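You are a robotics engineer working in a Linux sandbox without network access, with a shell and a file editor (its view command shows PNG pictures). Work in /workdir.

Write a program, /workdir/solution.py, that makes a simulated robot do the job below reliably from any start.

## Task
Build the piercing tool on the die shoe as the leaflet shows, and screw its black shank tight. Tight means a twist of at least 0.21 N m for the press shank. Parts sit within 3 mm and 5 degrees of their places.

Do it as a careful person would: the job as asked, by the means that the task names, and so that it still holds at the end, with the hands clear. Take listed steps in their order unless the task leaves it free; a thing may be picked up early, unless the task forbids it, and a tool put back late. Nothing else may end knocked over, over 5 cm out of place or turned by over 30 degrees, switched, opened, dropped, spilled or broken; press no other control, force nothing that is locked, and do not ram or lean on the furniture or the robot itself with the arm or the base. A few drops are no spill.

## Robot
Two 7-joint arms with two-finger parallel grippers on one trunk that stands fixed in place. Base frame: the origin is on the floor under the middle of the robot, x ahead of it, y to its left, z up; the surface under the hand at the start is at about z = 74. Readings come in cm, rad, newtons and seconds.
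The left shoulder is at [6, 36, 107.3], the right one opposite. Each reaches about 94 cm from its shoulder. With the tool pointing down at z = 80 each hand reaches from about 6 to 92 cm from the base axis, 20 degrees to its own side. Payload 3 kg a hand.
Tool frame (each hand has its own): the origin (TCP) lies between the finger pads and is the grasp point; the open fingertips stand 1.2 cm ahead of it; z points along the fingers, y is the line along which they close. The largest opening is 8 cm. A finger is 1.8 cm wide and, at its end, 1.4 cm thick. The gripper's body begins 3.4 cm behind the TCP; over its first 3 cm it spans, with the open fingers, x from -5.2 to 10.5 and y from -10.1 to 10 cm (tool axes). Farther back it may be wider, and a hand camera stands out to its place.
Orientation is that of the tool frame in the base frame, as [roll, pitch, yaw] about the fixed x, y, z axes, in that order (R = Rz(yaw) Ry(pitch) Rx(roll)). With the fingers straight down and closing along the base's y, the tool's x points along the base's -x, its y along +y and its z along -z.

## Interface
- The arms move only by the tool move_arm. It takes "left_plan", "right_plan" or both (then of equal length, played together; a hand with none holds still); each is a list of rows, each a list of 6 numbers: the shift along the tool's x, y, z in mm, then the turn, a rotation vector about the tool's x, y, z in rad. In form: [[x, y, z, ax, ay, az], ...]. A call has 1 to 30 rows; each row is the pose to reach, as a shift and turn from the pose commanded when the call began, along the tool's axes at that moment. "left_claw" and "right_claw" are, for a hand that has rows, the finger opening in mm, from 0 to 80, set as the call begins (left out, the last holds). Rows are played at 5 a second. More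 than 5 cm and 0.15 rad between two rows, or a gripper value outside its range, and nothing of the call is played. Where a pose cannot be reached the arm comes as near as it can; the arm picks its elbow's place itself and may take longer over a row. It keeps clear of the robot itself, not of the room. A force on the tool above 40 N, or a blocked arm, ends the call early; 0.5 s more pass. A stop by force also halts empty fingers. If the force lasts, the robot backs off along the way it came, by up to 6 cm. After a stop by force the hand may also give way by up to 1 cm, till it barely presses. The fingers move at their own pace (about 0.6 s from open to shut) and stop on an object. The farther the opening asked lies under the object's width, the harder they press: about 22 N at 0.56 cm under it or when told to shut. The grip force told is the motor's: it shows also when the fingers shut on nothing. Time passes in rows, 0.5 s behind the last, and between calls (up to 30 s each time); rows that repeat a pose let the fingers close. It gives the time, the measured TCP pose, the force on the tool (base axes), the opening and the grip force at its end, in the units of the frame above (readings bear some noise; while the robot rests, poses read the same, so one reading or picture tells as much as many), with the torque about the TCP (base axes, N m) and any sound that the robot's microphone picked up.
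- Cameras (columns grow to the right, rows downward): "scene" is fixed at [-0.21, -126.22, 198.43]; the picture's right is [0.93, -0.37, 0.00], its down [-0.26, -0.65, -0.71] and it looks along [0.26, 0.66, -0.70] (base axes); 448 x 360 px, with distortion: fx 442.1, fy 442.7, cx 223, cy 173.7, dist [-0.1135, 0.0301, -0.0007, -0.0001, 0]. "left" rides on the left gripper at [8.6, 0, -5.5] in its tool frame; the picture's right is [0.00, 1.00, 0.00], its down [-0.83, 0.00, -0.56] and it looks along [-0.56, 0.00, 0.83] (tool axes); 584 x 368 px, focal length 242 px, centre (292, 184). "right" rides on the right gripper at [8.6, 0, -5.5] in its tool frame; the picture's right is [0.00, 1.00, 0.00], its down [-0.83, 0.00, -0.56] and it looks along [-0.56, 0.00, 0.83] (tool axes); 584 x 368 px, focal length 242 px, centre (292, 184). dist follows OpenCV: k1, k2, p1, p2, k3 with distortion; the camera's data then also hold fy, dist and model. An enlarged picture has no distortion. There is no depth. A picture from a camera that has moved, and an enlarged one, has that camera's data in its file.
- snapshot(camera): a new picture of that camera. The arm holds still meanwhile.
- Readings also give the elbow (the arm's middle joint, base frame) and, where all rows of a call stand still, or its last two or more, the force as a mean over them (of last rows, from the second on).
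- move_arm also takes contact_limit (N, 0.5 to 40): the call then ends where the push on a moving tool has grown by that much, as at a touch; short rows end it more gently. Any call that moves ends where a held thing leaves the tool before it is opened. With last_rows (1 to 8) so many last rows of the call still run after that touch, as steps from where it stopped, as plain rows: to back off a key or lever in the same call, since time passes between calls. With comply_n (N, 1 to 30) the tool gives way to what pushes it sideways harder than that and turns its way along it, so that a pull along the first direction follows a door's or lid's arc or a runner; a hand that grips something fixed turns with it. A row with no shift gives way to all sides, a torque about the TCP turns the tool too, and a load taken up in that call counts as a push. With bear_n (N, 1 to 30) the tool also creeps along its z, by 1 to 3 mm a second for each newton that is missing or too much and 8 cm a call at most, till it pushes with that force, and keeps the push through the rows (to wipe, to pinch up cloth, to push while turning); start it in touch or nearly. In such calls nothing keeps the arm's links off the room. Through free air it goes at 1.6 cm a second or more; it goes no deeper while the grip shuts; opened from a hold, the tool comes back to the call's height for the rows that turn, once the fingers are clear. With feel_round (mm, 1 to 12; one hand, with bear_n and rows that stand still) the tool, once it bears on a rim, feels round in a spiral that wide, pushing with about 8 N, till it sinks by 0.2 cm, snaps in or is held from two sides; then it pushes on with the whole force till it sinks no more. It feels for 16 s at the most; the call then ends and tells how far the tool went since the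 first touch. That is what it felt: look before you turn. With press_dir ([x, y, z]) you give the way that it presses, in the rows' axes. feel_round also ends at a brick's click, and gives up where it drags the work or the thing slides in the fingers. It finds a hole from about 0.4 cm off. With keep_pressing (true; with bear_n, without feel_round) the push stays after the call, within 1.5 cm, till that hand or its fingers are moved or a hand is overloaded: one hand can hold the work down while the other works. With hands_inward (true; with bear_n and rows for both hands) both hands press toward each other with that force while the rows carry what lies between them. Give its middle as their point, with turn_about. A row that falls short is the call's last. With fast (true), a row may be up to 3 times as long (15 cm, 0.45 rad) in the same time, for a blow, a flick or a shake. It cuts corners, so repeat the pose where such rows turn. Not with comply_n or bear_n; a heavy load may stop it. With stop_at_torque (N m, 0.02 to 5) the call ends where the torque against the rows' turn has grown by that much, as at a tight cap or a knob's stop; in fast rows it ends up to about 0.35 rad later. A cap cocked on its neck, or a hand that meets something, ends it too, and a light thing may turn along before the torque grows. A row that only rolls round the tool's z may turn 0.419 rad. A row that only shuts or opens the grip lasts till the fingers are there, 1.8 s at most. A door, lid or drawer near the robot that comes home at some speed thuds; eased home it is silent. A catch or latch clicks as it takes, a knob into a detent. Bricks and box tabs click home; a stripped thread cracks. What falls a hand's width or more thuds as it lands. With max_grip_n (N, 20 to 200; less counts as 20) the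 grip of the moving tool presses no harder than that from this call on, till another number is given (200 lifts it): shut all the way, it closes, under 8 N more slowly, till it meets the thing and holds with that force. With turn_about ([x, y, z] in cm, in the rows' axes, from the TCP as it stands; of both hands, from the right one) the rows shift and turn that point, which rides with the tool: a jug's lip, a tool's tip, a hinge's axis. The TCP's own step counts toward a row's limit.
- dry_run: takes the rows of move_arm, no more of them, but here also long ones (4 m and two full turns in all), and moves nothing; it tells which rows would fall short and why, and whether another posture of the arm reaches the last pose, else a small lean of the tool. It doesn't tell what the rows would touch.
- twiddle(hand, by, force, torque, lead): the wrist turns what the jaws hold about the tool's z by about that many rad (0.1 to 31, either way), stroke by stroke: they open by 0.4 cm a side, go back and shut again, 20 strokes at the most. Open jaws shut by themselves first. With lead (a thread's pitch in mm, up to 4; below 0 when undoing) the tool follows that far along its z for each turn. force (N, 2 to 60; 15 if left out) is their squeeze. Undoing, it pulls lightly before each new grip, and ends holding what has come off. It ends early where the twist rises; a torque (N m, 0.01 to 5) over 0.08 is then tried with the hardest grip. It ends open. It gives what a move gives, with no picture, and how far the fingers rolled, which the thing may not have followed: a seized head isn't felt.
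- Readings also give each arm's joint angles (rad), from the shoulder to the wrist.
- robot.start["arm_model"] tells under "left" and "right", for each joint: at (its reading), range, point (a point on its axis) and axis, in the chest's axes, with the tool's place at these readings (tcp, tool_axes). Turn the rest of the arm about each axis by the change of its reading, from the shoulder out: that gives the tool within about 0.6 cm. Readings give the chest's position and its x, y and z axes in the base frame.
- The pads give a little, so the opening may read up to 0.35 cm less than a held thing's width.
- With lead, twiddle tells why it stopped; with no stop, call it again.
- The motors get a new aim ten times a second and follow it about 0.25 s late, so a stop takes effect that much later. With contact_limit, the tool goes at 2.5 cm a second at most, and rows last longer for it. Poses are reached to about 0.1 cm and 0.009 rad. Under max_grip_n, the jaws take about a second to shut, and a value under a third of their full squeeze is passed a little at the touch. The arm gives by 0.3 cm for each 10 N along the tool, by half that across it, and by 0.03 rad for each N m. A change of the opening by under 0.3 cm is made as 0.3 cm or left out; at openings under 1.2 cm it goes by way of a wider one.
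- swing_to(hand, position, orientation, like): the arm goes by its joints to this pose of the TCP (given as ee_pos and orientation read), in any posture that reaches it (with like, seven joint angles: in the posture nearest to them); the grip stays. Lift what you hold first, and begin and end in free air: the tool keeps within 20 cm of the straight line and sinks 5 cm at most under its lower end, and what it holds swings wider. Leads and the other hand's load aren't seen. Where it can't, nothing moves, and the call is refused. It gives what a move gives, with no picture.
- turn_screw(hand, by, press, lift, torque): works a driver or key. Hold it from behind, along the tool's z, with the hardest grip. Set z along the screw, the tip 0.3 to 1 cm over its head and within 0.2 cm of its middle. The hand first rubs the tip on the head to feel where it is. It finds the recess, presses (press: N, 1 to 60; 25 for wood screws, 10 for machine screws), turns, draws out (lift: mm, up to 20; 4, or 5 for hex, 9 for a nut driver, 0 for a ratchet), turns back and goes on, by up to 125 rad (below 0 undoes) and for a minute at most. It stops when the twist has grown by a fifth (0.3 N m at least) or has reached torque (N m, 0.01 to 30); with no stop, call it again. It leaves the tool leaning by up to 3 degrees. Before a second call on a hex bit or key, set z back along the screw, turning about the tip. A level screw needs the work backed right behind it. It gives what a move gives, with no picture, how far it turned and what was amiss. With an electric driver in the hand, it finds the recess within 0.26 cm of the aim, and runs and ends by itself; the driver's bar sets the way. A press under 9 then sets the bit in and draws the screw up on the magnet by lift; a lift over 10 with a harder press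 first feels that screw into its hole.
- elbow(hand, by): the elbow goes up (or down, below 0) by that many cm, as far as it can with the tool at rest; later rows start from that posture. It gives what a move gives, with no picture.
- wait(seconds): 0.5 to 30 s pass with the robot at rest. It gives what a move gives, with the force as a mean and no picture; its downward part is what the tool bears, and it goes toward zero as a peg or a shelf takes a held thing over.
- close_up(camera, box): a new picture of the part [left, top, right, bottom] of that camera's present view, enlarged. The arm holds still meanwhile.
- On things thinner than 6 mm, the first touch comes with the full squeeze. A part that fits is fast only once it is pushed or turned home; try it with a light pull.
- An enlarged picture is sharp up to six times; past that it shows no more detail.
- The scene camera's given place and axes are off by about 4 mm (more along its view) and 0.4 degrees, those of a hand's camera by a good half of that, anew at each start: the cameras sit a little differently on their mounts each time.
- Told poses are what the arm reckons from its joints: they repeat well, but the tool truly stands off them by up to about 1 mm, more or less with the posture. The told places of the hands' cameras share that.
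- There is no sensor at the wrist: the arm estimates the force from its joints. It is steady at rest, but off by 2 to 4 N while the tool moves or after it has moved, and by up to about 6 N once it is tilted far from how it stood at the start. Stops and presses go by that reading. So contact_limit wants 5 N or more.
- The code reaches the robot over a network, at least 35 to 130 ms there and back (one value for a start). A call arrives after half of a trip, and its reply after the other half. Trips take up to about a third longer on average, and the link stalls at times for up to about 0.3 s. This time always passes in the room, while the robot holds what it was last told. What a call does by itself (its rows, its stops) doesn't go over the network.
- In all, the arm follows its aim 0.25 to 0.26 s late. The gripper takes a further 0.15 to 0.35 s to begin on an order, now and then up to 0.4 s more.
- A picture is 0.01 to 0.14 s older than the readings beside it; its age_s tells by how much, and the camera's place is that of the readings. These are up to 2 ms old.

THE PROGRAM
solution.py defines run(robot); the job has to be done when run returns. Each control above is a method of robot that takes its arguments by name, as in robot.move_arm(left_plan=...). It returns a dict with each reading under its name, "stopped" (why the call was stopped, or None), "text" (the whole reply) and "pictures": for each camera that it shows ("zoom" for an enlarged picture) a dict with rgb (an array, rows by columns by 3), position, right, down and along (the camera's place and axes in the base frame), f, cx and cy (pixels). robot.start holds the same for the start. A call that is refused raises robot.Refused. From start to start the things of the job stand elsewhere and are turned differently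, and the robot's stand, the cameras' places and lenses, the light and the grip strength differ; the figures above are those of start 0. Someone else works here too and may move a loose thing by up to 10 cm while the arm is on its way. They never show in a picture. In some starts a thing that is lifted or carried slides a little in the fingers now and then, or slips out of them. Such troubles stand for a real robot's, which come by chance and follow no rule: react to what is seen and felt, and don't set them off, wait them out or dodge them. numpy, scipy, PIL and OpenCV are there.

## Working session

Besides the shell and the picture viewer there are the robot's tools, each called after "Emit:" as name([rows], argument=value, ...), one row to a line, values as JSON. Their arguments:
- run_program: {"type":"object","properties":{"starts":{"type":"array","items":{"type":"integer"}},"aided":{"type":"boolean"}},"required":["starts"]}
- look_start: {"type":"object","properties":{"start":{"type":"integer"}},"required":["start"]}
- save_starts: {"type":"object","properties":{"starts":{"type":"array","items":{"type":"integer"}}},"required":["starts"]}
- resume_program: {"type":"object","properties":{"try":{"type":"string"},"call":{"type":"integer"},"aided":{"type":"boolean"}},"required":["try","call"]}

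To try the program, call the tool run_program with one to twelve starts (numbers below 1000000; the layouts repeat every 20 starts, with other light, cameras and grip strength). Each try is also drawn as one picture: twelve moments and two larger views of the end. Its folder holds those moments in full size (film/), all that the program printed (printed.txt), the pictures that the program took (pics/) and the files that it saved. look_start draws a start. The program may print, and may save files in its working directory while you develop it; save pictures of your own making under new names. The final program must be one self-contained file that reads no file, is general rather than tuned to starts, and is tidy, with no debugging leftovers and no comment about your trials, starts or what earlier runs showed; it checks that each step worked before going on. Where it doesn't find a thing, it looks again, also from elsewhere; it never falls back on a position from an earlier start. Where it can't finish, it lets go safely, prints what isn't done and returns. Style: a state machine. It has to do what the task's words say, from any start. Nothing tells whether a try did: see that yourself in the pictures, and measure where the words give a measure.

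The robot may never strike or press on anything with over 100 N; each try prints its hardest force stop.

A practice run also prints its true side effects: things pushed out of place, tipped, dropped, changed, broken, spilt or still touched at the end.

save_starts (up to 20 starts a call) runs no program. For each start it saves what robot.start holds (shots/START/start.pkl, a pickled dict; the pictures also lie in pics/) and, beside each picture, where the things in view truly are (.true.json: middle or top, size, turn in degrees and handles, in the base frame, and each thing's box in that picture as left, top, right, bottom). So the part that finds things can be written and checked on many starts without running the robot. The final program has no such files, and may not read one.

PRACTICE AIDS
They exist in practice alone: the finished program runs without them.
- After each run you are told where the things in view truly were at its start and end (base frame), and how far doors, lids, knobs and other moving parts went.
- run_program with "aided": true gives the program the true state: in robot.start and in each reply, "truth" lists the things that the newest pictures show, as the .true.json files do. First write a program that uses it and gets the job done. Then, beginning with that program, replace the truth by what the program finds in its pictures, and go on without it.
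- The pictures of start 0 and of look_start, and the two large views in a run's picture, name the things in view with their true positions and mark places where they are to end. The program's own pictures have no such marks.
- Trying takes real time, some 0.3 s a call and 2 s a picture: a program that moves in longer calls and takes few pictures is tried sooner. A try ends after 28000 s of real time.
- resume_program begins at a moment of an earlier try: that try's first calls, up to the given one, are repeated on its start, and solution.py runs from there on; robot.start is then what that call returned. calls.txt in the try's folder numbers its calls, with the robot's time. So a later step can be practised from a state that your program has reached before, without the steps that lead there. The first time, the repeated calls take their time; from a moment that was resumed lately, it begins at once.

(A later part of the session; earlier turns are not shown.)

```bash
cd /workdir && cat src/a_*.py src/b_*.py
```

```text
"""Builds the piercing tool on the die shoe, in the leaflet's order, and screws its shank tight.

Parts are found and measured with the hand cameras, by fitting their edges to the pictures.
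Lengths are in cm and angles in rad. A pose is a 4 x 4 matrix in the base frame unless named
otherwise; a part's own frame has its origin in the middle of its underside, z up, x lengthwise.
"""
import re
from dataclasses import dataclass
from functools import cached_property, lru_cache
from itertools import product

import cv2
import numpy as np
from scipy.ndimage import maximum_filter
from scipy.optimize import least_squares
from scipy.spatial import KDTree
from scipy.spatial.transform import Rotation

# ------------------------------------------------------------------------------------ geometry

X, Y, Z = np.eye(3)
FINGERS_DOWN = np.diag([-1.0, 1.0, -1.0])
inverse = np.linalg.inv
norm = np.linalg.norm


def make_pose(position=(0, 0, 0), rotation=np.eye(3)):
    pose = np.eye(4)
    pose[:3, :3], pose[:3, 3] = rotation, position
    return pose


def turn(yaw=0.0, pitch=0.0, roll=0.0):
    return Rotation.from_euler("ZYX", [yaw, pitch, roll]).as_matrix()


def spin(yaw):
    return make_pose(rotation=turn(yaw))


def nudge(step):
    """The pose of a shift step[:3] and a rotation vector step[3:]."""
    return make_pose(step[:3], Rotation.from_rotvec(step[3:6]).as_matrix())


def as_step(pose):
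    return np.r_[pose[:3, 3], Rotation.from_matrix(pose[:3, :3]).as_rotvec()]


def shifted(pose, shift):
    return make_pose(pose[:3, 3] + shift, pose[:3, :3])


def raised_to(pose, height):
    return shifted(pose, (height - pose[2, 3]) * Z)


def apply(pose, points):
    return points @ pose[:3, :3].T + pose[:3, 3]


def wrap(angle):
    return (angle + np.pi) % (2 * np.pi) - np.pi


def heading(vector):
    return np.arctan2(vector[1], vector[0])


def tool_pose(position, yaw=0.0, pitch=0.0, roll=0.0):
    """Fingers down; a pitch above 0 leans the hand so that its camera rises."""
    return make_pose(position, turn(yaw, pitch, roll) @ FINGERS_DOWN)


def tool_angles(pose):
    return Rotation.from_matrix(pose[:3, :3] @ FINGERS_DOWN).as_euler("ZYX")


def lattice(*axes):
    return np.stack(np.meshgrid(*axes, indexing="ij"), -1).reshape(-1, len(axes))


def box_distance(points, low, high):
    gap = np.maximum(np.asarray(low) - points, points - np.asarray(high))
    return norm(np.maximum(gap, 0), axis=-1) + np.minimum(gap.max(-1), 0)


def box_skin(low, high, spacing):
    points = lattice(*[np.linspace(a, b, int(np.ceil((b - a) / spacing)) + 1) for a, b in zip(low, high)])
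    return points[box_distance(points, low, high) > -1e-6]


# -------------------------------------------------------------------------------------- shapes


class Shape:
    """A slab (length, width, height) and turned bodies, less turned holes.

    Bodies and holes are (x, profile): their place along the part and a rising list of (z, radius).
    """

    CORNER = 0.6

    def __init__(self, slab=None, bodies=(), holes=(), face_only=False):
        self.slab = slab
        self.bodies = [(x, np.array(profile)) for x, profile in bodies]
        self.holes = [(x, np.array(profile)) for x, profile in holes]
        self.barrels = [(x, r0, z0, z1) for x, profile in self.bodies
                        for (z0, r0), (z1, r1) in zip(profile, profile[1:]) if r0 == r1]
        edges = [self.circle(x, z, radius) for x, profile in self.bodies + self.holes for z, radius in profile]
        if slab:
            for along, across, half, other in ((X, Y, slab[0] / 2, slab[1] / 2), (Y, X, slab[1] / 2, slab[0] / 2)):
                for side in (-other * across, other * across):
                    for z in (0, slab[2])[face_only:]:
                        reach = (half - self.CORNER) * along
                        edges.append(self.line(side + z * Z - reach, side + z * Z + reach, int(4 * half) + 6))
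        self.creases = np.concatenate(edges, axis=1)
        self.height = self.creases[0, :, 2].max()
        self.extent = norm(self.creases[0] - self.height / 2 * Z, axis=1).max() + 0.5
        self.surface = np.concatenate([self.creases[0, ::2]] + [self.circle(x, z, radius)[0, ::4] for x, radius, z0, z1
                                                                in self.barrels for z in np.arange(z0, z1, 1.0)])
        corners = self.creases[0].min(0), self.creases[0].max(0)
        points = lattice(*[np.linspace(low, high, 13)[1::2] for low, high in zip(*corners)])
        self.filling = points if face_only else points[self.contains(points, 0.08)]

    @staticmethod
    def circle(x, z, radius):
        angle = np.linspace(0, 2 * np.pi, int(16 + 26 * radius), endpoint=False)
        out = np.outer(np.cos(angle), X) + np.outer(np.sin(angle), Y)
        return np.stack([x * X + z * Z + radius * out, np.cross(Z, out)])

    @staticmethod
    def line(start, end, count):
        return np.stack([np.linspace(start, end, count), np.tile((end - start) / norm(end - start), (count, 1))])

    def edges(self, eye):
        """Points and directions of the creases, and of the outlines as seen from the eye."""
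        edges = [self.creases]
        for x, radius, z0, z1 in self.barrels:
            sight = eye[:2] - (x, 0)
            for side in (-1, 1):
                angle = heading(sight) + side * np.arccos(radius / max(radius, norm(sight)))
                foot = np.array([x + radius * np.cos(angle), radius * np.sin(angle), 0])
                edges.append(self.line(foot + (z0 + 0.1) * Z, foot + (z1 - 0.1) * Z, int(6 + 4 * (z1 - z0))))
        return np.concatenate(edges, axis=1)

    def contains(self, points, skin=0.012):
        x, y, z = np.moveaxis(points, -1, 0)
        inside = np.zeros(x.shape, bool)
        if self.slab:
            length, width, height = self.slab
            inside |= (abs(x) < length / 2 - skin) & (abs(y) < width / 2 - skin) & (z > skin) & (z < height - skin)
        for turned, grow in ((self.bodies, -skin), (self.holes, skin)):
            for x0, profile in turned:
                within = np.hypot(x - x0, y) < np.interp(z, *profile.T) + grow
                within &= (z > profile[0, 0] - grow) & (z < profile[-1, 0] + grow)
                inside = inside | within if grow < 0 else inside & ~within
        return inside

    def distance(self, points):
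        """How far points are from the shape, its holes taken as filled."""
        gaps = []
        if self.slab:
            length, width, height = self.slab
            gaps.append(box_distance(points, (-length / 2, -width / 2, 0), (length / 2, width / 2, height)))
        for x, radius, z0, z1 in self.barrels:
            flat = np.stack([np.hypot(points[..., 0] - x, points[..., 1]), points[..., 2]], -1)
            gaps.append(box_distance(flat, (-radius, z0 - 0.15), (radius, z1 + 0.15)))
        return np.min(gaps, axis=0)


def rod(radius, height, chamfer):
    return [(0, radius - chamfer), (chamfer, radius), (height - chamfer, radius), (height, radius - chamfer)]


def bore(radius, height, chamfer=0.15):
    return [(0, radius + chamfer), (chamfer, radius), (height - chamfer, radius), (height, radius + chamfer)]


def ring(radius, height, chamfer, bore_radius, bore_chamfer):
    return Shape(bodies=[(0, rod(radius, height, chamfer))], holes=[(0, bore(bore_radius, height, bore_chamfer))])


def plate(width, height, inner, inner_radius, bodies=()):
    holes = [(x, bore(0.826, height)) for x in PILLAR_X] + [(x, bore(inner_radius, height)) for x in inner]
    return Shape((17.6, width, height), bodies, holes)


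@dataclass(frozen=True, eq=False)
class Kind:
    """A sort of thing. Heights are those of its underside, over the underside of the shoe."""

    name: str
    shape: Shape
    width: float = 0.0          # between the fingers
    grip: float = 0.0           # height of the TCP over the part's underside
    seats: tuple = ()           # places along the shoe
    seat: float = 0.0           # height when it is home
    entry: float = 0.0          # height at which it first meets its hole or pillar
    scoop: float = 0.0          # how far from its underside it is taken when it lies on its side
    slant: float = 0.0          # how far its top end dips when it lies on its side
    reversible: bool = True     # either end may be the top
    shade: tuple = (1.0, 1.0)   # how much a fit counts where the picture is bright, and where it is dark

    @property
    def round(self):
        return self.shape.slab is None

    @property
    def size(self):
        return max(1.0, norm(self.shape.creases[0, :, :2], axis=1).max(), self.shape.height / 2)

    @property
    def postures(self):
        """The (tilt, roll) in which it rests on a level top: upright, and on its side if it is round."""
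        return [(0.0, 0.0), (np.pi / 2 + self.slant, 0.0)][:1 + self.round]

    @property
    def leanings(self):
        """Those in which it may come to rest against something."""
        if not self.round:
            return [(tilt, 0.0) for tilt in (0.09, 0.18, 0.28, 0.4)] + [(0.0, roll) for roll in (0.25, 0.5, 0.75)]
        step = min(0.3, 1.6 / self.shape.height)
        return [(tilt, 0.0) for tilt in np.arange(step, 1.5 if self.reversible else 3.2, step)]

    def resting(self, place, yaw=0.0, posture=(0.0, 0.0)):
        """Its pose when it rests, with its middle over this point of a surface."""
        if self is LEAFLET:     # leaning back from its foot at that point
            return make_pose(place, turn(yaw - np.pi / 2, 0, np.pi / 3)) @ make_pose((0, 15.3, -8.0))
        rotation = turn(yaw, *posture)
        middle = rotation[:, 2] * self.shape.height / 2
        lowest = (self.shape.creases[0] @ rotation[2]).min()
        return make_pose(np.subtract(place, (middle[0], middle[1], lowest)), rotation)


BLACK, BRIGHT = (0.65, 1.4), (1.0, 0.35)
PILLAR_X, PUNCH_X, BLOCK_X = (-7.0, 7.0), (-2.8, 2.8), (-7.2, -2.4, 2.4, 7.2)
SHOE = Kind("die shoe", Shape((21.0, 10.0, 2.8), holes=(
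    [(x, [(0.6, 0.812), (2.65, 0.812), (2.8, 0.965)]) for x in PILLAR_X]
    + [(x, [(0.3, 0.59), (1.599, 0.59), (1.6, 1.218), (2.65, 1.218), (2.8, 1.37)]) for x in PUNCH_X])))
BLOCK = Kind("pillar block", Shape((19.0, 6.4, 3.4)))
LEAFLET = Kind("leaflet", Shape((42.0, 30.6, 8.0), face_only=True), reversible=False)
BUTTON = Kind("die button", ring(1.2, 2.4, 0.13, 0.52, 0.05), 2.4, 2.65, PUNCH_X, 1.6, 2.8, 1.7, shade=BLACK)
PILLAR = Kind("guide pillar", Shape(bodies=[(0, rod(0.8, 12.4, 0.2))]), 1.6, 11.2, PILLAR_X, 0.6, 2.8, 8.0)
COLLAR = Kind("bronze collar", ring(1.3, 1.6, 0.06, 0.82, 0.1), 2.6, 1.45, PILLAR_X, 2.8, 13.0, 1.2)
STRIPPER = Kind("yellow stripper plate", plate(4.0, 1.0, PUNCH_X, 0.568), 4.0, 1.35, (0,), 4.4, 13.0)
SPRING = Kind("red spring", ring(1.6, 3.0, 0.15, 0.845, 0.12), 3.2, 2.4, PILLAR_X, 5.4, 13.0, 2.1)
HOLDER = Kind("punch plate", plate(4.4, 1.4, PUNCH_X, 0.513, [(0, [(1.4, 0.5), (5.05, 0.5), (5.2, 0.35)])]),
              4.4, 1.95, (0,), 8.4, 13.0, reversible=False)
PUNCH = Kind("piercing punch",
             Shape(bodies=[(0, [(0, 0.45), (0.05, 0.5), (5.249, 0.5), (5.25, 0.9), (6.22, 0.9), (6.3, 0.82)])]),
             1.8, 6.3, PUNCH_X, 4.55, 9.8, 5.9, slant=-0.077, reversible=False, shade=BRIGHT)
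TOP = Kind("blue top plate", plate(4.4, 1.2, (0,), 0.547), 4.4, 1.4, (0,), 10.85, 13.6)
SHANK = Kind("press shank", Shape(bodies=[(0, [(0, 1.4), (1.7, 1.4), (1.701, 1.245), (3.85, 1.245), (4.0, 1.1)])],
                                  holes=[(0, [(0, 0.65), (0.15, 0.5), (2.5, 0.5)])]),
             2.5, 3.3, (0,), 12.05, 13.6, 3.2, slant=0.072, reversible=False, shade=BLACK)
LEAFLET_ORDER = (BUTTON, PILLAR, COLLAR, STRIPPER, SPRING, HOLDER, PUNCH, TOP, SHANK)
STEPS = [(kind, x) for kind in LEAFLET_ORDER for x in kind.seats]


@dataclass(eq=False)
class Thing:
    kind: Kind
    pose: np.ndarray
    built_in: bool = False

    @property
    def middle(self):
        return apply(self.pose, self.kind.shape.height / 2 * Z)

    @property
    def outline(self):
        return apply(self.pose, self.kind.shape.creases[0])

    @property
    def lying(self):
        return self.pose[2, 2] < 0.7

    @property
    def loose(self):
        return bool(self.kind.seats) and not self.built_in

    @property
    def filling(self):
        return apply(self.pose, self.kind.shape.filling)

    def contains(self, points):
        return self.kind.shape.contains(apply(inverse(self.pose), points))

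    def hides(self, points, eye):
        way = (eye - points) / norm(eye - points, axis=1, keepdims=True)
        steps = np.concatenate([np.geomspace(0.04, 1.5, 14), np.arange(2.0, 14.0, 0.5)])
        return self.contains(points[:, None] + way[:, None] * steps[:, None]).any(1)

    def distance(self, points):
        return self.kind.shape.distance(apply(inverse(self.pose), points))


# The gripper as boxes in the tool frame: body, side block, camera, its bracket; then the wrist.
GRIPPER_BOXES = (((-2.1, -10.1, -11.0), (2.1, 10.1, -3.4)), ((-5.2, -1.7, -8.3), (-2.1, 1.7, -4.5)),
                 ((8.6, -1.3, -8.4), (9.8, 1.3, -5.0)), ((7.4, -1.3, -8.0), (11.0, 1.3, -6.3)),
                 ((2.1, -0.6, -9.7), (7.4, 0.6, -7.4)))
WRIST_BOXES = (((-5.0, -5.0, -27.0), (5.0, 5.0, -11.3)), ((5.0, -7.0, -27.0), (15.0, 7.0, -14.5)))
GRIPPER_SKIN = np.concatenate([box_skin(*box, 0.9) for box in GRIPPER_BOXES]
                              + [box_skin(*box, 2.5) for box in WRIST_BOXES])
FINGERTIP = 1.2


def finger_boxes(opening):
    half = opening / 2
    boxes = []
    for inner, outer, wide, back, front in ((0, 1.4, 0.9, -0.7, FINGERTIP), (0.8, 2.0, 1.05, -1.7, -0.7),
                                            (1.1, 2.65, 1.05, -3.4, -1.7)):
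        boxes.append(((-wide, half + inner, back), (wide, half + outer, front)))
        boxes.append(((-wide, -half - outer, back), (wide, -half - inner, front)))
    return boxes


@lru_cache
def gripper_skin(opening):
    return np.concatenate([GRIPPER_SKIN] + [box_skin(low, high, 0.7) for low, high in finger_boxes(opening)])


# -------------------------------------------------------------------------------------- vision

HINT, GONE, SEEN = 0.14, 0.25, 0.40     # scores of fits: worth a closer look; no longer there; where it was expected
CLEAR, SURE = 0.50, 0.66                # a new find, in close views and in wide ones
TABLE = 74.0                            # about the height of the table
RANGE = (14, -64), (100, 64)            # corners of the part of it that is searched


def gradient(rgb, blur):
    image = cv2.GaussianBlur(np.log(rgb.astype(np.float32) + 25), (0, 0), blur)
    return [cv2.Sobel(image, -1, dx, 1 - dx, scale=blur / 8) for dx in (1, 0)]


def edge_field(slopes, faint):
    """The direction across the edge at each pixel, at twice its angle; length 1 where it is not faint."""
    gx, gy = slopes
    xx, yy, xy = (gx * gx).mean(2), (gy * gy).mean(2), (gx * gy).mean(2)
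    return np.dstack([xx - yy, 2 * xy]) / (xx + yy + faint ** 2)[..., None]


class View:
    """A picture with the pose of its camera, and the pose and opening of the hand that took it."""

    def __init__(self, picture, camera, tool, opening):
        self.rgb, self.focal = picture["rgb"], picture["f"]
        self.centre = np.array([picture["cx"], picture["cy"]]) - 0.5
        self.camera, self.tool, self.opening = camera, tool, opening
        self.unexplained = np.ones(self.rgb.shape[:2], np.float32)
        self.fields = {}

    @property
    def eye(self):
        return self.camera[:3, 3]

    def project(self, points):
        local = (points - self.eye) @ self.camera[:3, :3]
        return self.centre + self.focal * local[..., :2] / np.maximum(local[..., 2:], 0.1)

    def covers(self, pixels, border=3):
        return ((pixels >= border) & (pixels <= np.array(self.rgb.shape[1::-1]) - 1 - border)).all(-1)

    def scale(self, point):
        """Pixels to the cm at that point."""
        return self.focal / max((point - self.eye) @ self.camera[:3, 2], 1.0)

    @cached_property
    def slopes(self):
        return gradient(self.rgb, 1.0)

    def edge_field(self, blur):
        if blur not in self.fields:
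            slopes = gradient(self.rgb, blur)
            grain = np.percentile(np.hypot(*[part[::4, ::4] for part in slopes]).mean(2), 20)
            self.fields[blur] = edge_field(slopes, float(np.clip(3 * grain, 0.005, 0.02)))
        return self.fields[blur]

    @cached_property
    def from_above(self):
        """The picture laid on the table in mm cells, rows along x: its corners; its edge field, darkness, validity."""
        height, width = self.rgb.shape[:2]
        pixels = lattice([0, width - 1], [0, height - 1]).astype(np.float32)
        rays = np.c_[(pixels - self.centre) / self.focal, np.ones(4)] @ self.camera[:3, :3].T
        points = self.eye[:2] + rays[:, :2] * (TABLE - self.eye[2]) / rays[:, 2:]
        low, high = np.clip([points.min(0), points.max(0)], *RANGE)
        warp = cv2.getPerspectiveTransform(pixels, 10 * (points - low)[:, ::-1].astype(np.float32))
        size = (10 * (high - low) + 2).astype(int)[::-1].tolist()
        fineness = self.focal / (self.eye[2] - TABLE) / 10      # pixels to a cell
        image = cv2.GaussianBlur(self.rgb, (0, 0), max(0.1, 0.5 * (fineness - 1)))
        image = cv2.warpPerspective(image, warp, size, borderMode=cv2.BORDER_REPLICATE)
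        valid = cv2.warpPerspective(np.ones((height, width), np.float32), warp, size)
        new = cv2.warpPerspective(cv2.erode(self.unexplained, None, iterations=max(0, int(2 * fineness) - 2)), warp, size)
        darkness = np.clip(1.6 - 2.5 * image[..., 0] / np.float32(np.median(self.rgb[..., 0]) + 1), -1, 1)
        layers = np.dstack([edge_field(gradient(image, 1.4), 0.035) * new[..., None], darkness, np.ones_like(valid)])
        return np.array([low, high]), layers * valid[..., None]

    def dark(self, points):
        """For those of the points that lie in the picture: whether it is dark there."""
        pixels = self.project(points)
        columns, rows = pixels[self.covers(pixels)].round().astype(int).T
        return self.rgb[rows, columns, 0] < 0.5 * np.median(self.rgb[::4, ::4, 0])

    def normals(self, points, directions):
        pixels = self.project(points)
        along = self.project(points + 0.01 * directions) - pixels
        along /= norm(along, axis=-1, keepdims=True) + 1e-9
        return pixels, np.stack([-along[..., 1], along[..., 0]], -1)

    def open_to_view(self, points, others=()):
        """Which of these points lie in the picture, behind neither the fingers nor other things."""
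        in_tool = inverse(self.tool)
        eye = apply(in_tool, self.eye)
        way = apply(in_tool, points) - eye + 1e-9
        seen = self.covers(self.project(points))
        for low, high in finger_boxes(self.opening):
            ends = (np.array([low, high])[:, None] + np.array([-0.08, 0.08])[:, None, None] - eye) / way
            enter, leave = ends.min(0).max(1), ends.max(0).min(1)
            seen &= (enter > leave) | (enter > 1)
        for other in others:
            if seen.any() and other.distance(points[seen]).min() < 12:
                seen[seen] = ~other.hides(points[seen], self.eye)
        return seen

    def visible_edges(self, thing, others=()):
        """The edges of a thing that this view shows, in the thing's own frame."""
        edges = thing.kind.shape.edges(apply(inverse(thing.pose), self.eye))
        return edges[:, self.open_to_view(apply(thing.pose, edges[0]), [thing, *others])]

    def explain(self, thing):
        """Takes the edges of a known thing as spoken for: they no longer count for any other."""
        for pixel in self.project(apply(thing.pose, self.visible_edges(thing)[0])).round().astype(int).tolist():
            cv2.circle(self.unexplained, pixel, 3, 0, -1)

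    def agreement(self, pose, edges, shifts, blur):
        """For each shift of the pose, how well the picture's edges run along each of these: -1 to 1."""
        points = apply(pose, edges[0])
        nx, ny = self.normals(points, edges[1] @ pose[:3, :3].T)[1].T
        pixels = self.project(points + shifts[:, None]).astype(np.float32)
        field = cv2.remap(self.edge_field(blur), pixels, None, cv2.INTER_LINEAR)
        unexplained = cv2.remap(self.unexplained, pixels, None, cv2.INTER_NEAREST)
        return unexplained * (field[..., 0] * (nx * nx - ny * ny) + field[..., 1] * (2 * nx * ny))

    def blur_for(self, point, detail):
        return max(1.0, round(1.2 * detail * self.scale(point)) / 2)

    def match(self, pose, edges, reach):
        """The picture's edge next to each of these, within reach pixels: its place, normal and weight."""
        pixels, normals = self.normals(apply(pose, edges[0]), edges[1] @ pose[:3, :3].T)
        offsets = np.arange(-reach, reach + 0.1, 0.25)
        probes = (pixels[:, None] + offsets[:, None] * normals[:, None]).astype(np.float32)
        gx, gy = (cv2.remap(part, probes, None, cv2.INTER_CUBIC) for part in self.slopes)
        slope = norm(gx * normals[:, None, :1] + gy * normals[:, None, 1:], axis=2) / np.sqrt(3)
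        inner = slope[:, 1:-1]
        merit = inner / (inner + 0.02) * np.exp(-(offsets[1:-1] / reach) ** 2)
        merit *= (inner > slope[:, :-2]) & (inner >= slope[:, 2:])
        best = merit.argmax(1)
        strength = inner[np.arange(len(best)), best]
        weight = (merit.max(1) > 0) * strength / np.hypot(strength, 0.025)
        return pixels + offsets[best + 1, None] * normals, normals, weight


def edge_errors(view, pose, edges, found):
    """Distances in pixels between projected edges and their matches; large ones count less."""
    pixels, normals, weight = found
    error = ((view.project(apply(pose, edges[0])) - pixels) * normals).sum(1)
    return weight * error / (1 + (error / 0.8) ** 2) ** 0.3


class Sighting:
    """Fits the pose of one thing to some views of it."""

    MIN_EDGES = 25

    def __init__(self, thing, views, others=()):
        self.kind, self.pose = thing.kind, thing.pose
        self.views, self.others = views, others
        self.renew()

    def renew(self):
        shown = [(view, view.visible_edges(Thing(self.kind, self.pose), self.others)) for view in self.views]
        self.shown = [(view, edges) for view, edges in shown if edges.shape[1] >= self.MIN_EDGES]

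    @property
    def well_shown(self):
        return sum(edges.shape[1] > 4 * self.MIN_EDGES for _, edges in self.shown) > 1

    def scores(self, pose, shifts, step):
        """The summed agreement of the edges for each shift; step is the finest detail that counts."""
        return sum((view.agreement(pose, edges, shifts, view.blur_for(pose[:3, 3], step)).sum(1)
                    for view, edges in self.shown), np.zeros(len(shifts)))

    @property
    def score(self):
        """Mean agreement, at most 1, of the edges that fix the thing along an axis; its worst axis counts."""
        agreed, total = np.zeros((2, 3)), np.full(3, 1e-9)
        for view, edges in self.shown:
            points = apply(self.pose, edges[0])
            pixels, normals = view.normals(points, edges[1] @ self.pose[:3, :3].T)
            moved = view.project(points + 0.01 * self.pose[:3, :3].T[:, None]) - pixels
            weights = ((moved * normals).sum(-1) / 0.01) ** 2
            agreed += [weights @ view.agreement(self.pose, edges, np.zeros((1, 3)), view.blur_for(points[0], detail))[0]
                       for detail in (0.035, 0.09)]
            total += weights.sum(1)
        return (agreed / total).min(1).max()

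    @property
    def belief(self):
        """The score, raised or lowered as the picture's shade suits the kind; for wide views."""
        dark = np.concatenate([[0.5]] + [view.dark(Thing(self.kind, self.pose).filling) for view, _ in self.shown])
        return self.score * np.interp(dark.mean(), (0, 1), self.kind.shade)

    def search(self, directions, reach, axis=Z, swing=0.0):
        """Tries shifts up to reach along the directions and turns up to swing, ever more finely."""
        step, size = min(reach / 6, 0.12), self.kind.size
        while True:
            count = int(np.ceil(reach / step))
            shifts = lattice(*[np.arange(-count, count + 1) * step] * len(directions)) @ np.array(directions)
            turns = int(np.ceil(swing * size / step / 1.5))
            middle = Thing(self.kind, self.pose).middle
            poses = [make_pose(middle) @ nudge(np.r_[0, 0, 0, angle * axis]) @ make_pose(-middle) @ self.pose
                     for angle in np.linspace(-swing, swing, 2 * turns + 1)]
            self.keep_best(poses, shifts, step)
            if step < 0.035:
                return self
            reach, swing, step = 1.5 * step, min(swing, 2 * step / size), step / 2.5

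    def tumble(self):
        """Tries random shifts and turns of all sorts, ever smaller ones."""
        random = np.random.default_rng(0)
        for step in np.geomspace(0.25, 0.025, 15):
            middle, turns = Thing(self.kind, self.pose).middle, random.normal(size=(10, 3)) * step / self.kind.size
            turns, shifts = np.r_[[np.zeros(3)], turns * (1, 1, not self.kind.round)], random.normal(size=(50, 3)) * step
            shifts[0] = 0
            poses = [make_pose(middle) @ nudge(np.r_[0, 0, 0, self.pose[:3, :3] @ angles]) @ make_pose(-middle)
                     @ self.pose for angles in turns]
            self.keep_best(poses, shifts, step)
        return self

    def keep_best(self, poses, shifts, step):
        scores = np.array([self.scores(pose, shifts, step) for pose in poses])
        which, where = np.unravel_index(scores.argmax(), scores.shape)
        self.pose = shifted(poses[which], shifts[where])
        self.renew()

    def refine(self, spread, frame=None):
        """Least squares; spread holds how far each shift and turn along the frame's axes may go."""
        frame = make_pose(self.pose[:3, 3]) if frame is None else frame
        start, spread = inverse(frame) @ self.pose, np.array(spread)
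        step = np.zeros(6)
        for reach in (4, 2.5, 2) if self.shown else ():
            found = [view.match(self.pose, edges, reach) for view, edges in self.shown]

            def errors(trial):
                pose = frame @ nudge(trial * spread) @ start
                return np.concatenate([edge_errors(view, pose, edges, matches)
                                       for (view, edges), matches in zip(self.shown, found)] + [2 * trial])

            step = least_squares(errors, step, max_nfev=10).x
            self.pose = frame @ nudge(step * spread) @ start
        return self
```

```bash
cd /workdir && cat src/c_*.py src/d_*.py
```

```text
# ------------------------------------------------------------------------------- finding things


@lru_cache(None)
def marks(kind, posture):
    """Some edges that show from above, on a thing that rests at the origin: lengthwise ones and crosswise ones."""
    thing = Thing(kind, kind.resting((0, 0, 0), 0, posture))
    found = []
    for eye in 40 * Z + 15 * np.array([X, -X, Y, -Y]):
        points, directions = kind.shape.edges(apply(inverse(thing.pose), eye))
        points, directions = apply(thing.pose, points), directions @ thing.pose[:3, :3].T
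        shows = ~thing.hides(points, eye) & (abs(directions[:, 2]) < 0.9) & (points[:, 2] < 13)
        found.append(np.c_[points, heading(directions.T)][shows])
    found = np.random.default_rng(0).permutation(np.concatenate(found))
    lengthwise = np.cos(2 * found[:, 3]) > 0
    return [found[group][:32 if kind.round else 50] for group in (lengthwise, ~lengthwise)]


class Relief:
    """The edges of several views, laid on level planes. A thing's edges coincide only at their true height."""

    CELL, LEVEL, DIRECTIONS = 0.2, 0.3, 8
    DARKNESS = DIRECTIONS       # the one response that is not an edge's

    def __init__(self, views, floor, bounds=None):
        self.views, self.floor = views, floor
        corners = np.concatenate([view.from_above[0] for view in views]) if bounds is None else bounds[:, :2]
        self.low = corners.min(0) - 4
        self.size = ((corners.max(0) + 4 - self.low) / self.CELL).astype(int)
        self.levels = {}

    def responses(self, level):
        """For each direction and cell, in hundredths, how clearly an edge runs that way through it."""
        if level not in self.levels:
            total = np.zeros((*self.size, 4), np.float32)
            for view in self.views:
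                eye, (corners, layers) = view.eye, view.from_above
                stretch = (eye[2] - TABLE) / (eye[2] - self.floor - level * self.LEVEL)
                row, column = 10 * (eye[:2] + (self.low - eye[:2]) * stretch - corners[0])
                step = 10 * self.CELL * stretch
                total += cv2.warpAffine(layers, np.array([[step, 0, column], [0, step, row]]), total.shape[1::-1],
                                        flags=cv2.INTER_LINEAR | cv2.WARP_INVERSE_MAP)
            field = total[..., :3] / np.maximum(total[..., 3:], 2)
            angles = 2 * np.pi * np.arange(self.DIRECTIONS) / self.DIRECTIONS
            mixes = np.r_[np.outer(np.cos(angles), X) - np.outer(np.sin(angles), Y), [Z]]
            self.levels[level] = np.tensordot(np.float32(100 * mixes), field, (1, 2)).astype(np.int8)
        return self.levels[level]

    def nearest_direction(self, angles):
        return np.round(angles * self.DIRECTIONS / np.pi).astype(int) % self.DIRECTIONS

    def votes(self, points, directions):
        """For each cell, the mean response to these points of a thing that stands there."""
        total = np.zeros(self.size, np.int16)
        cells = np.round(points / (self.CELL, self.CELL, self.LEVEL)).astype(int)
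        for (*offset, level), direction in zip(cells.tolist(), directions.tolist()):
            here, there = (tuple(slice(max(0, way * by), max(0, size + min(0, way * by)))
                                 for by, size in zip(offset, self.size)) for way in (-1, 1))
            total[here] += self.responses(level)[direction][there]
        return total / np.float32(100 * len(points))

    def vote_maps(self, kind, posture, lift=0.0):
        """For each yaw of a thing in this posture, that high over the floor: the votes of all cells."""
        upright = not any(posture)
        span = 0.7 if kind is LEAFLET else 0.0 if kind.round and upright else 2 * np.pi
        if kind is not LEAFLET and (upright or kind.reversible and posture in kind.postures):
            span /= 2
        groups = marks(kind, posture)
        inside = Thing(kind, kind.resting(lift * Z, 0, posture)).filling[::3]
        steps = max(1, int(span * norm(groups[0][:, :2], axis=1).max() / 0.4))
        for yaw in (np.arange(steps) / steps - 0.5) * span:
            across = turn(yaw).T
            one, other = (self.votes(group[:, :3] @ across + lift * Z, self.nearest_direction(group[:, 3] + yaw))
                          for group in groups)
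            votes = (2 * np.minimum(one, other) + one + other) / 4
            if kind.shade == BLACK:
                votes = 0.78 * votes + 0.22 * self.votes(inside @ across, np.full(len(inside), self.DARKNESS))
            yield yaw, votes

    def thing_at(self, cell, kind, yaw, posture, lift=0.0):
        return Thing(kind, kind.resting(np.r_[self.low + self.CELL * np.array(cell), self.floor + lift], yaw, posture))

    def likeliest_places(self, kind, posture, count):
        """Things of this kind that may rest on the floor, each with its vote."""
        best, best_yaw = np.zeros((2, *self.size), np.float32)
        for yaw, votes in self.vote_maps(kind, posture):
            best_yaw[votes > best] = yaw
            best = np.maximum(best, votes)
        rows, columns = np.nonzero((best == maximum_filter(best, 9)) & (best > 0.1))
        peaks = sorted(zip(rows, columns), key=lambda peak: -best[peak])[:count]
        return [(best[peak], self.thing_at(peak, kind, best_yaw[peak], posture)) for peak in peaks]

    def likeliest_poses(self, kind, postures, lifts):
        """One thing of this kind in all these postures and at all these heights, the likeliest first."""
        found = [(votes.max(), np.unravel_index(votes.argmax(), votes.shape), kind, yaw, posture, lift)
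                 for posture, lift in product(postures, lifts) for yaw, votes in self.vote_maps(kind, posture, lift)]
        return (self.thing_at(*entry[1:]) for entry in sorted(found, key=lambda entry: -entry[0])[:600])


# --------------------------------------------------------------------------------------- hands


def told_camera(picture):
    axes = np.column_stack([picture["right"], picture["down"], picture["along"]])
    return make_pose(picture["position"], Rotation.from_matrix(axes).as_matrix())


class Hand:
    """One arm with its gripper and camera."""

    ROW_SHIFT, ROW_TURN, MOST_ROWS = 4.2, 0.13, 30
    WRIST = np.array([0, 0, -21.0])     # in the tool frame
    UPPER_ARM, FOREARM, WRIST_LINK, FOREARM_KINK = 32.7, 39.3, 8.8, 0.21

    def __init__(self, robot, side):
        self.robot, self.side = robot, side
        self.sign = 1 if side == "left" else -1
        self.reading = robot.start
        self.aim = self.pose                                             # the pose last commanded
        model = robot.start["arm_model"][side]
        self.shoulder = np.add(robot.start["chest position"], model["point"][0])
        self.wrist_middle = self.sign * np.mean(model["range"][6])       # as a yaw, from the arm's bearing
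        self.rest = tool_pose(self.shoulder + (32, self.sign * 26, 2))
        self.rest_joints = None
        self.whole_view = robot.start["pictures"][side]
        self.mount = inverse(self.pose) @ told_camera(self.whole_view)   # told camera in the tool frame
        self.offset = np.zeros(3)                                        # told camera's error, base frame
        self.lens = np.eye(4)                                            # true camera in the told one's frame
        self.shoe = None                                                 # the shoe's pose as this arm sees it

    def read(self, name):
        return self.reading[f"{self.side}_{name}"]

    @property
    def pose(self):
        return make_pose(self.read("ee_pos"), Rotation.from_euler("xyz", self.read("orientation")).as_matrix())

    @property
    def opening(self):
        return self.read("opening")

    def bearing(self, pose):
        """The direction in which the arm reaches out to this pose."""
        return heading(apply(pose, self.WRIST) - self.shoulder)

    def wrist_bend(self, pose):
        """About the angle from the forearm to the tool with the elbow upright: below 0, it is bent outward."""
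        offset = apply(pose, self.WRIST) - self.shoulder
        span = norm(offset[:2])
        tilt = np.arctan2(-pose[:2, 2] @ offset[:2] / span, -pose[2, 2])
        out, up = span - self.WRIST_LINK * np.cos(tilt), offset[2] + self.WRIST_LINK * np.sin(tilt)
        far = np.hypot(out, up)
        corner = np.arccos(np.clip((self.FOREARM ** 2 + far ** 2 - self.UPPER_ARM ** 2) / (2 * self.FOREARM * far), -1, 1))
        return np.arctan2(up, out) - corner - self.FOREARM_KINK + np.pi / 2 + tilt

    def strain(self, pose):
        """How awkward a pose is for this arm: 0 for an easy one, about 1 near its limits."""
        span = norm((apply(pose, self.WRIST) - self.shoulder)[:2])
        yaw, pitch, _ = tool_angles(pose)
        askew = wrap(yaw - self.bearing(pose))
        twist = abs(wrap(askew - self.wrist_middle))
        excess = ((38 - span) / 10, (span - 64) / 14, (twist - 1.6) / 0.7, (-0.2 - self.wrist_bend(pose)) / 0.25)
        return sum(max(0, part) ** 2 for part in excess) + 0.1 * twist + 0.1 * askew ** 2 * (abs(pitch) > 0.3)

    def coordinates(self, pose, wrist):
        """Position and angles, with the yaw counted so that the last joint comes nearest to this angle."""
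        yaw, pitch, roll = tool_angles(pose)
        near = self.bearing(pose) + wrist
        return np.r_[pose[:3, 3], near + wrap(yaw - near), pitch, roll]

    def between(self, poses, shift=ROW_SHIFT):
        """Evenly spaced poses from the commanded pose through all of these."""
        path, start = [], self.coordinates(self.aim, self.sign * self.read("joint angles")[6])
        for pose in poses:
            end = self.coordinates(pose, self.wrist_middle)
            if abs(wrap(end[3] - start[3])) < 0.1 and norm((end - start)[:2]) < 5:
                end[3] = start[3] + wrap(end[3] - start[3])
            count = int(np.ceil(max(norm((end - start)[:3]) / shift, norm((end - start)[3:]) / self.ROW_TURN, 1e-6)))
            path += [tool_pose(point[:3], *point[3:]) for point in np.linspace(start, end, count + 1)[1:]]
            start = end
        return path

    def plan(self, path):
        steps = [as_step(inverse(self.aim) @ pose) for pose in path]
        return {f"{self.side}_plan": [np.r_[10 * step[:3], step[3:]].tolist() for step in steps]}

    def note(self, reading):
        """Takes in the reply to a call after which the commanded pose is where the tool is."""
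        self.reading = reading
        self.aim = self.pose

    def command(self, path, **options):
        """One call of move_arm; False if it ended early."""
        self.note(self.robot.move_arm(**self.plan(path), **options))
        if self.reading["stopped"] or "out of reach" in self.reading["text"]:
            return False
        lag = as_step(inverse(path[-1]) @ self.pose)
        self.aim = path[-1] @ nudge(0.3 * lag * (norm(lag[:3]) < 0.25))
        return True

    def move(self, *poses, shift=ROW_SHIFT, settle=0, **options):
        """Goes through the poses; False if the robot stopped on the way."""
        path = self.between(poses, shift)
        path += [path[-1]] * settle
        return all(self.command(path[first:first + self.MOST_ROWS], **options)
                   for first in range(0, len(path), self.MOST_ROWS))

    def reaches(self, poses):
        path = self.between(poses)
        path = path[::-(len(path) // 24 + 1)][::-1]
        return "every row is in reach" in self.robot.dry_run(**self.plan(path))["text"]

    def set_fingers(self, opening, **options):
        self.command([self.aim], **{f"{self.side}_claw": float(np.clip(10 * opening, 0, 80))}, **options)

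    def park(self, height):
        """Goes up to that height and aside, and into its usual posture."""
        arrived = self.move(raised_to(self.aim, max(self.aim[2, 3], height)), self.rest)
        joints = self.read("joint angles")
        self.rest_joints = self.rest_joints or joints
        if not arrived or abs(np.subtract(joints, self.rest_joints)).max() > 0.4:
            angles = Rotation.from_matrix(self.rest[:3, :3]).as_euler("xyz")
            self.note(self.robot.swing_to(hand=self.side, position=self.rest[:3, 3].tolist(),
                                          orientation=angles.tolist(), like=self.rest_joints))

    def view_of(self, picture):
        told = shifted(told_camera(picture), -self.offset)
        return View(picture, told @ self.lens, told @ inverse(self.mount), self.opening)

    def picture(self, box):
        return self.robot.close_up(camera=self.side, box=[float(side) for side in box])["pictures"]["zoom"]

    def box_round(self, points, margin):
        """The part of the camera's present view that shows these points with a margin round them."""
        view = View(self.whole_view, self.pose @ self.mount @ self.lens, self.pose, self.opening)
        pixels = view.project((np.reshape(points, (-1, 1, 3)) + margin * np.r_[np.eye(3), -np.eye(3)]).reshape(-1, 3))
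        whole = np.array(view.rgb.shape[1::-1], float)
        low, high = np.clip(pixels.min(0), 0, whole), np.clip(pixels.max(0), 0, whole)
        size = whole * np.clip(((high - low) / whole).max(), 1 / 6, 1)
        corner = np.clip((low + high - size) / 2, 0, whole - size)
        return np.r_[corner, corner + size]

    def look(self, points, margin):
        return self.view_of(self.picture(self.box_round(points, margin)))

    def calibrate(self, shots, shoe):
        """Finds the camera's true place on the hand, and the shoe's, from (picture, tool pose) pairs."""
        told = [told_camera(picture) for picture, _ in shots]
        tools = [tool for _, tool in shots]
        tilt = Rotation.from_matrix([(inverse(t) @ c)[:3, :3] for t, c in zip(tools, told)]).mean().as_matrix()
        system = np.concatenate([np.c_[camera[:3, :3] @ tilt.T, np.eye(3)] for camera in told])
        gaps = np.concatenate([(camera - tool)[:3, 3] for camera, tool in zip(told, tools)])
        place, self.offset = np.linalg.lstsq(system, gaps, rcond=None)[0].reshape(2, 3)
        self.mount, self.lens = make_pose(place, tilt), np.eye(4)

        seen = []
        for picture, _ in shots:
            view = self.view_of(picture)
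            sighting = Sighting(Thing(SHOE, shoe), [view]).search([X, Y], 1.0, Z, 0.02)
            sighting.search([X, Y, Z], 0.5).refine([0.2, 0.2, 0.3, 0.01, 0.01, 0.01])
            if sighting.score > 0.3:
                edges = sighting.shown[0][1]
                seen.append((view, edges, view.match(sighting.pose, edges, 2)))
        if len(seen) < 0.7 * len(shots):
            return False
        spread = np.array([0.2] * 3 + [0.004] * 3 + [1.0] * 3 + [0.001, 0.001, 0.03])

        def errors(trial):
            step = trial * spread
            return np.concatenate([
                edge_errors(view, view.camera @ inverse(nudge(step[:6])) @ inverse(view.camera)
                            @ shoe @ nudge(step[6:]), edges, found) for view, edges, found in seen] + [6 * trial])

        step = least_squares(errors, np.zeros(12)).x * spread
        self.lens, self.shoe = nudge(step[:6]), shoe @ nudge(step[6:])
        return True
```

```bash
cd /workdir && cat src/e_*.py
```

```text
# ------------------------------------------------------------------------------ room and grasps

SPARE = 1.2                 # how much wider than a part the fingers open to take it
SLACK = 0.7                 # and to let it go
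SCOOP = -0.56               # the pitch at which a lying part is taken, to be stood up
LEAN = 0.45                 # the pitch at which a part close to the shoulder can still be reached
SEAT, STAND, MOVE, DRAG = "seat", "stand", "move", "drag"       # what the hand goes to a part for


@dataclass(eq=False)
class Grasp:
    part: Thing
    aim: str
    tool: np.ndarray        # the tool's pose in the part's frame
    cost: float = 0.0
    pitch: float = 0.0
    skew: float = 0.0       # the fingers come down turned by this much, and turn the part as they shut
    by_ends: bool = False

    @property
    def pose(self):
        pose = self.part.pose @ self.tool @ spin(self.skew)
        return tool_pose(pose[:3, 3], tool_angles(pose)[0], self.pitch)

    @property
    def width(self):
        return self.part.kind.shape.height if self.by_ends else self.part.kind.width

    @property
    def opening(self):
        if self.aim == DRAG:
            return 0.0 if self.part.kind.round else 1.6
        return round((self.width + SPARE) / np.cos(self.skew) + 1.8 * abs(np.tan(self.skew)), 1)


def grasps(part):
    """The ways to take a part as it rests now."""
    kind, height = part.kind, part.kind.shape.height
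    if not part.lying:
        if kind.round:
            places = [(0, yaw) for yaw in np.arange(24) * np.pi / 12]
        else:
            places = list(product(np.arange(-6, 7) * 0.65, (0, np.pi)))
        return ([Grasp(part, SEAT if abs(x) < 3.5 else MOVE, tool_pose((x, 0, kind.grip), yaw), 0.15 * x ** 2)
                 for x, yaw in places]
                + [Grasp(part, MOVE, tool_pose((x, 0, max(kind.grip, 1.6)), yaw, LEAN), 1 + 0.15 * x ** 2, LEAN)
                   for x, yaw in places[::3]])

    def from_above(along, yaw, pitch=0.0):
        point = apply(part.pose, along * Z) + ((1.7 if pitch else 1.45) - kind.width / 2) * Z
        return inverse(part.pose) @ tool_pose(point, yaw, pitch)

    ways = []
    for up in (1, -1) if kind.reversible else (1,):
        along, yaw = kind.scoop if up > 0 else height - kind.scoop, heading(-up * part.pose[:3, 2])
        ways.append(Grasp(part, STAND, from_above(along, yaw, SCOOP), pitch=SCOOP))
        for side in (0, np.pi):
            ways += [Grasp(part, MOVE, from_above(along, yaw + side), 0.8 + 3 * abs(skew), skew=skew)
                     for skew in (0, -0.3, 0.3, -0.6, 0.6)]
            if height + SPARE < 8:
                ways.append(Grasp(part, MOVE, from_above(height / 2, yaw + side + np.pi / 2), 1.6, by_ends=True))
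    return ways


def squared(kind, grip):
    """A part's pose in the tool frame after the shutting fingers have centred it and turned it flat to them."""
    middle, axis = Thing(kind, grip).middle, grip[:3, 2]
    if abs(axis[1]) < 0.7:
        flat = axis * (1, 0, 1)
        grip = nudge(np.r_[0, 0, 0, np.cross(axis, flat / norm(flat))]) @ grip
    return shifted(grip, middle * (1, 0, 1) - Thing(kind, grip).middle)


def touches(part):
    """The ways to set the fingertips on top of a part, to drag it."""
    top = part.outline[:, 2].max() if part.kind.round else part.pose[2, 3] + part.kind.shape.slab[2]
    along = heading(part.pose[:3, 2 if part.lying else 0])
    return [Grasp(part, DRAG, inverse(part.pose) @ tool_pose(np.r_[part.middle[:2], top + FINGERTIP] + aside, yaw),
                  norm(aside))
            for yaw in along + np.arange(8) * np.pi / 4
            for aside in np.outer((0, -0.6, 0.6), turn(along) @ Y)]


class Bench:
    """What stands where, and how much room that leaves."""

    def __init__(self):
        self.things = []
        self.top = TABLE    # height of the table
        self.area = None    # corners of the part of the table over which the parts were laid out

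    def all_of(self, kind):
        return [thing for thing in self.things if thing.kind is kind]

    def besides(self, *things):
        return [thing for thing in self.things if thing not in things]

    def lacking(self):
        """The kinds of which fewer are known than there must be."""
        return [kind for kind in (SHOE, LEAFLET, BLOCK, *LEAFLET_ORDER)
                if len(self.all_of(kind)) < max(1, len(kind.seats))]

    @property
    def shoe(self):
        return self.all_of(SHOE)[0]

    def seat(self, kind, x):
        return self.shoe.pose @ make_pose((x, 0, kind.seat))

    def finished_tool(self, before=None):
        """The parts in their seats: all, or those that go in before this kind."""
        count = STEPS.index((before, before.seats[0])) if before else len(STEPS)
        return [Thing(kind, self.seat(kind, x), True) for kind, x in STEPS[:count]]

    def take_stock(self, views, kinds=(LEAFLET, BLOCK, *LEAFLET_ORDER)):
        """Forgets the things that the views show to be gone, and adds those that lack and show well.

        Returns the doubtful finds, the likeliest first.
        """
        for thing in [thing for thing in self.things if thing.loose or thing.kind is BLOCK]:
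            sighting = self.sight(thing, views)
            if sighting.well_shown and sighting.belief < GONE:
                self.things.remove(thing)
        for thing, view in product(self.things, views):
            view.explain(thing)
        table, doubts = Relief(views, self.top), []
        for small, count, last in ((False, 4, False), (False, 10, True), (True, 6, False), (True, 24, True)):
            wanted = [kind for kind in self.lacking() if kind in kinds and kind.round == small]
            found = [(prior * sighting.belief, prior, sighting)
                     for prior, sighting in self.candidates(wanted, views, table, count)]
            for belief, prior, sighting in sorted(found, key=lambda entry: -entry[0]):
                thing = Thing(sighting.kind, sighting.pose)
                if belief < HINT or thing.kind not in self.lacking() or self.taken(thing):
                    continue
                belief = prior * sighting.belief
                if belief > (SEEN if last and not thing.loose else SURE):
                    self.things.append(thing)
                    for view in views:
                        view.explain(thing)
                elif last and thing.loose:
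                    doubts.append((belief, thing))
        return [thing for _, thing in sorted(doubts, key=lambda doubt: -doubt[0])]

    def candidates(self, kinds, views, table, count):
        """Fits of these kinds to the views, each with a weight for how likely its place is.

        They are sought on the table, on other things and in the holes that take them.
        """
        floors = [table] + [Relief(views, thing.pose[2, 3] + thing.kind.shape.slab[2], thing.outline)
                            for thing in self.things if kinds and not (thing.kind.round or thing.lying)]
        for kind in kinds:
            for posture in kind.postures:
                guesses = [guess for floor in floors for guess in floor.likeliest_places(kind, posture, 3 * count)]
                guesses = [thing for _, thing in sorted(guesses, key=lambda guess: -guess[0])
                           if self.supported(thing) and not self.taken(thing)]
                for thing in guesses[:count]:
                    astray = self.area is not None and box_distance(thing.middle[:2], *self.area) > 3
                    unlikely = astray or kind is PILLAR and not thing.lying
                    yield 0.75 if unlikely else 1.0, self.sight(thing, views)
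            for block, x in product(self.all_of(BLOCK), BLOCK_X) if kind is PILLAR else ():
                yield 1.4, self.sight(Thing(kind, block.pose @ make_pose((x, 0, 0.6))), views)
            for x in kind.seats if self.all_of(SHOE) else ():
                way = kind.entry - kind.seat
                halfway = Thing(kind, shifted(self.seat(kind, x), way / 2 * Z))
                yield 1.3, Sighting(halfway, views, self.things).search([Z], way / 2 + 0.2)

    def identify(self, views, place):
        """Adds the lacking thing that these close views of a place show, however it leans."""
        for thing, view in product(self.things, views):
            view.explain(thing)
        relief = Relief(views, self.top, np.array([place - 3, place + 3]))
        near = [thing for thing in self.things if thing.kind is not LEAFLET and thing.distance(place) < 10]
        highest = max([thing.outline[:, 2].max() for thing in near if not thing.kind.round] + [self.top])
        lifts = np.arange(0, highest - self.top + 0.4, 0.6)
        fits = []
        for leaning, least in ((False, SURE), (True, CLEAR)):
            for kind in [kind for kind in self.lacking() if kind.seats]:
                tried = []
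                for thing in relief.likeliest_poses(kind, kind.leanings if leaning else kind.postures, lifts):
                    points = thing.outline
                    if len(tried) < 8 and all(KDTree(other).query(points)[0].max() > 0.7 for other in tried):
                        if self.touching(thing, 0.6) and not self.taken(thing, 0.25):
                            tried.append(points)
                            sighting = Sighting(thing, views, self.things).tumble()
                            fits.append((sighting.belief * sighting.well_shown, Thing(kind, sighting.pose)))
            for belief, thing in sorted(fits, key=lambda fit: -fit[0]):
                if belief > least and self.touching(thing, 0.3) and not self.taken(thing):
                    self.things.append(thing)
                    return

    def sight(self, thing, views):
        turns = thing.lying or not thing.kind.round
        views = [view for view in views if view.covers(view.project(thing.outline)).any()]
        sighting = Sighting(thing, views, self.besides(thing))
        return sighting.search([X, Y], 0.4, Z, turns * 0.4 / thing.kind.shape.extent)

    def supported(self, thing):
        foot = np.r_[thing.middle[:2], thing.outline[:, 2].min() - 0.3]
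        return foot[2] < self.top or any(other.distance(foot) < 0.6 for other in self.things)

    def touching(self, thing, gap):
        points = apply(thing.pose, thing.kind.shape.surface)
        return min(points[:, 2].min() - self.top, self.gaps(points, self.things).min()) < gap

    def taken(self, thing, share=0.1):
        """Whether something else fills more than this share of the room that the thing would need."""
        filling = thing.filling
        return any(other.contains(filling).mean() > share + 0.2 * ((thing.kind, other.kind) == (PILLAR, BLOCK))
                   for other in self.things if box_distance(other.middle, filling.min(0), filling.max(0))
                   < other.kind.shape.extent)

    @staticmethod
    def gaps(points, things, most=3.0):
        low, high = points.min(0), points.max(0)
        gaps = [most]
        for thing in things:
            if box_distance(thing.middle, low, high) < thing.kind.shape.extent + most:
                gaps.append(min(most, thing.distance(points).min()))
        return np.array(gaps)

    def crowding(self, pose, opening, things, least=0.25):
        """0 where the gripper has ample room, more as it has less, infinite where it would touch."""
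        skin = apply(pose, gripper_skin(opening))
        gaps = self.gaps(skin, things, 2.5)
        if gaps.min() < least or skin[:, 2].min() < self.top + 0.05:
            return np.inf
        return 3 * ((1 - gaps / 2.5) ** 3).sum()

    def lowest_clear(self, home, kind, things):
        """The tool pose over home that is as low as the things round it allow."""
        skin = gripper_skin(kind.width + SLACK)
        lift = -0.15
        while lift < 12:
            gap = self.gaps(apply(shifted(home, lift * Z), skin), things, 1.0).min()
            if gap > 0.24:
                break
            lift += max(0.1, 0.24 - gap)
        return shifted(home, lift * Z)

    def clear_height(self, pose, skin, things, margin):
        """The least height of this pose at which its skin is well clear of the things and the table."""
        points = apply(pose, skin)
        lift = self.top + margin - points[:, 2].min()
        while (gap := self.gaps(points + lift * Z, things).min()) < 1.8:
            lift += max(0.6, 1.8 - gap)
        return pose[2, 3] + lift

    def free_grasps(self, part, things, ways=grasps):
        """The grasps for which there is room, each with its cost."""
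        free = []
        for grasp in ways(part):
            grasp.cost += self.crowding(grasp.pose, grasp.opening, things)
            if grasp.aim == SEAT and not part.kind.round:
                home = self.seat(part.kind, 0) @ grasp.tool
                if self.lowest_clear(home, part.kind, self.finished_tool(part.kind))[2, 3] > home[2, 3] + 0.35:
                    grasp.aim = MOVE
            grasp.cost += 3 * (grasp.aim == MOVE and not part.lying)
            if grasp.cost < np.inf:
                free.append(grasp)
        return free

    def awkwardness(self, part, things):
        """The cost of the best plain grasp among these things."""
        return min([grasp.cost for grasp in self.free_grasps(part, things) if not grasp.skew] + [np.inf])

    def will_be_hemmed_in(self, part):
        """Whether the growing tool would leave no room to take this part when its turn comes."""
        fixed = [thing for thing in self.things if not thing.kind.seats]
        return self.awkwardness(part, fixed + self.finished_tool(part.kind)) > self.awkwardness(part, fixed) + 2

    def way_out(self, touch):
        """The shift by which a part is best dragged to where it can be gripped, or None."""
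        part, others = touch.part, self.besides(touch.part)
        points = np.r_[apply(part.pose, part.kind.shape.surface), apply(touch.pose, gripper_skin(touch.opening))]
        least = np.minimum([thing.distance(points).min() - 0.1 for thing in others], 0.5)
        options = []
        for angle in np.arange(12) * np.pi / 6:
            for length in range(1, 10):
                shift = length * turn(angle) @ X
                moved = Thing(part.kind, shifted(part.pose, shift))
                if (np.array([thing.distance(points + shift).min() for thing in others]) < least).any():
                    break
                if length % 3 == 0 and self.supported(moved) and box_distance(moved.middle[:2], *self.area) < 1:
                    options.append((self.awkwardness(moved, others) + 0.1 * length, shift))
        cost, shift = min(options, key=lambda option: option[0], default=(np.inf, None))
        return shift if cost < np.inf else None

    def spots(self, part, lying):
        """Poses in which the part could rest on a clear piece of the table, each with a cost."""
        others = self.besides(part) + self.finished_tool()
        low, high = self.area
        places = lattice(np.arange(low[0], high[0], 3.0), np.arange(low[1], high[1], 3.0), [self.top])
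        for yaw in np.arange(16) * np.pi / 8:
            pose = part.kind.resting((0, 0, 0), yaw, part.kind.postures[-lying])
            points = places[:, None] + Thing(part.kind, pose).outline[::5]
            room = np.min([thing.distance(points).min(1) for thing in others], axis=0)
            inside = -box_distance(points[..., :2], low, high).max(1)
            costs = 0.15 * np.maximum(0, 13 - room) + 0.3 * np.maximum(0, 5 - inside)
            costs += 0.01 * norm(places - part.middle, axis=1)
            for index in np.flatnonzero((room > 2) & (inside > 1)):
                yield costs[index], shifted(pose, places[index])
```

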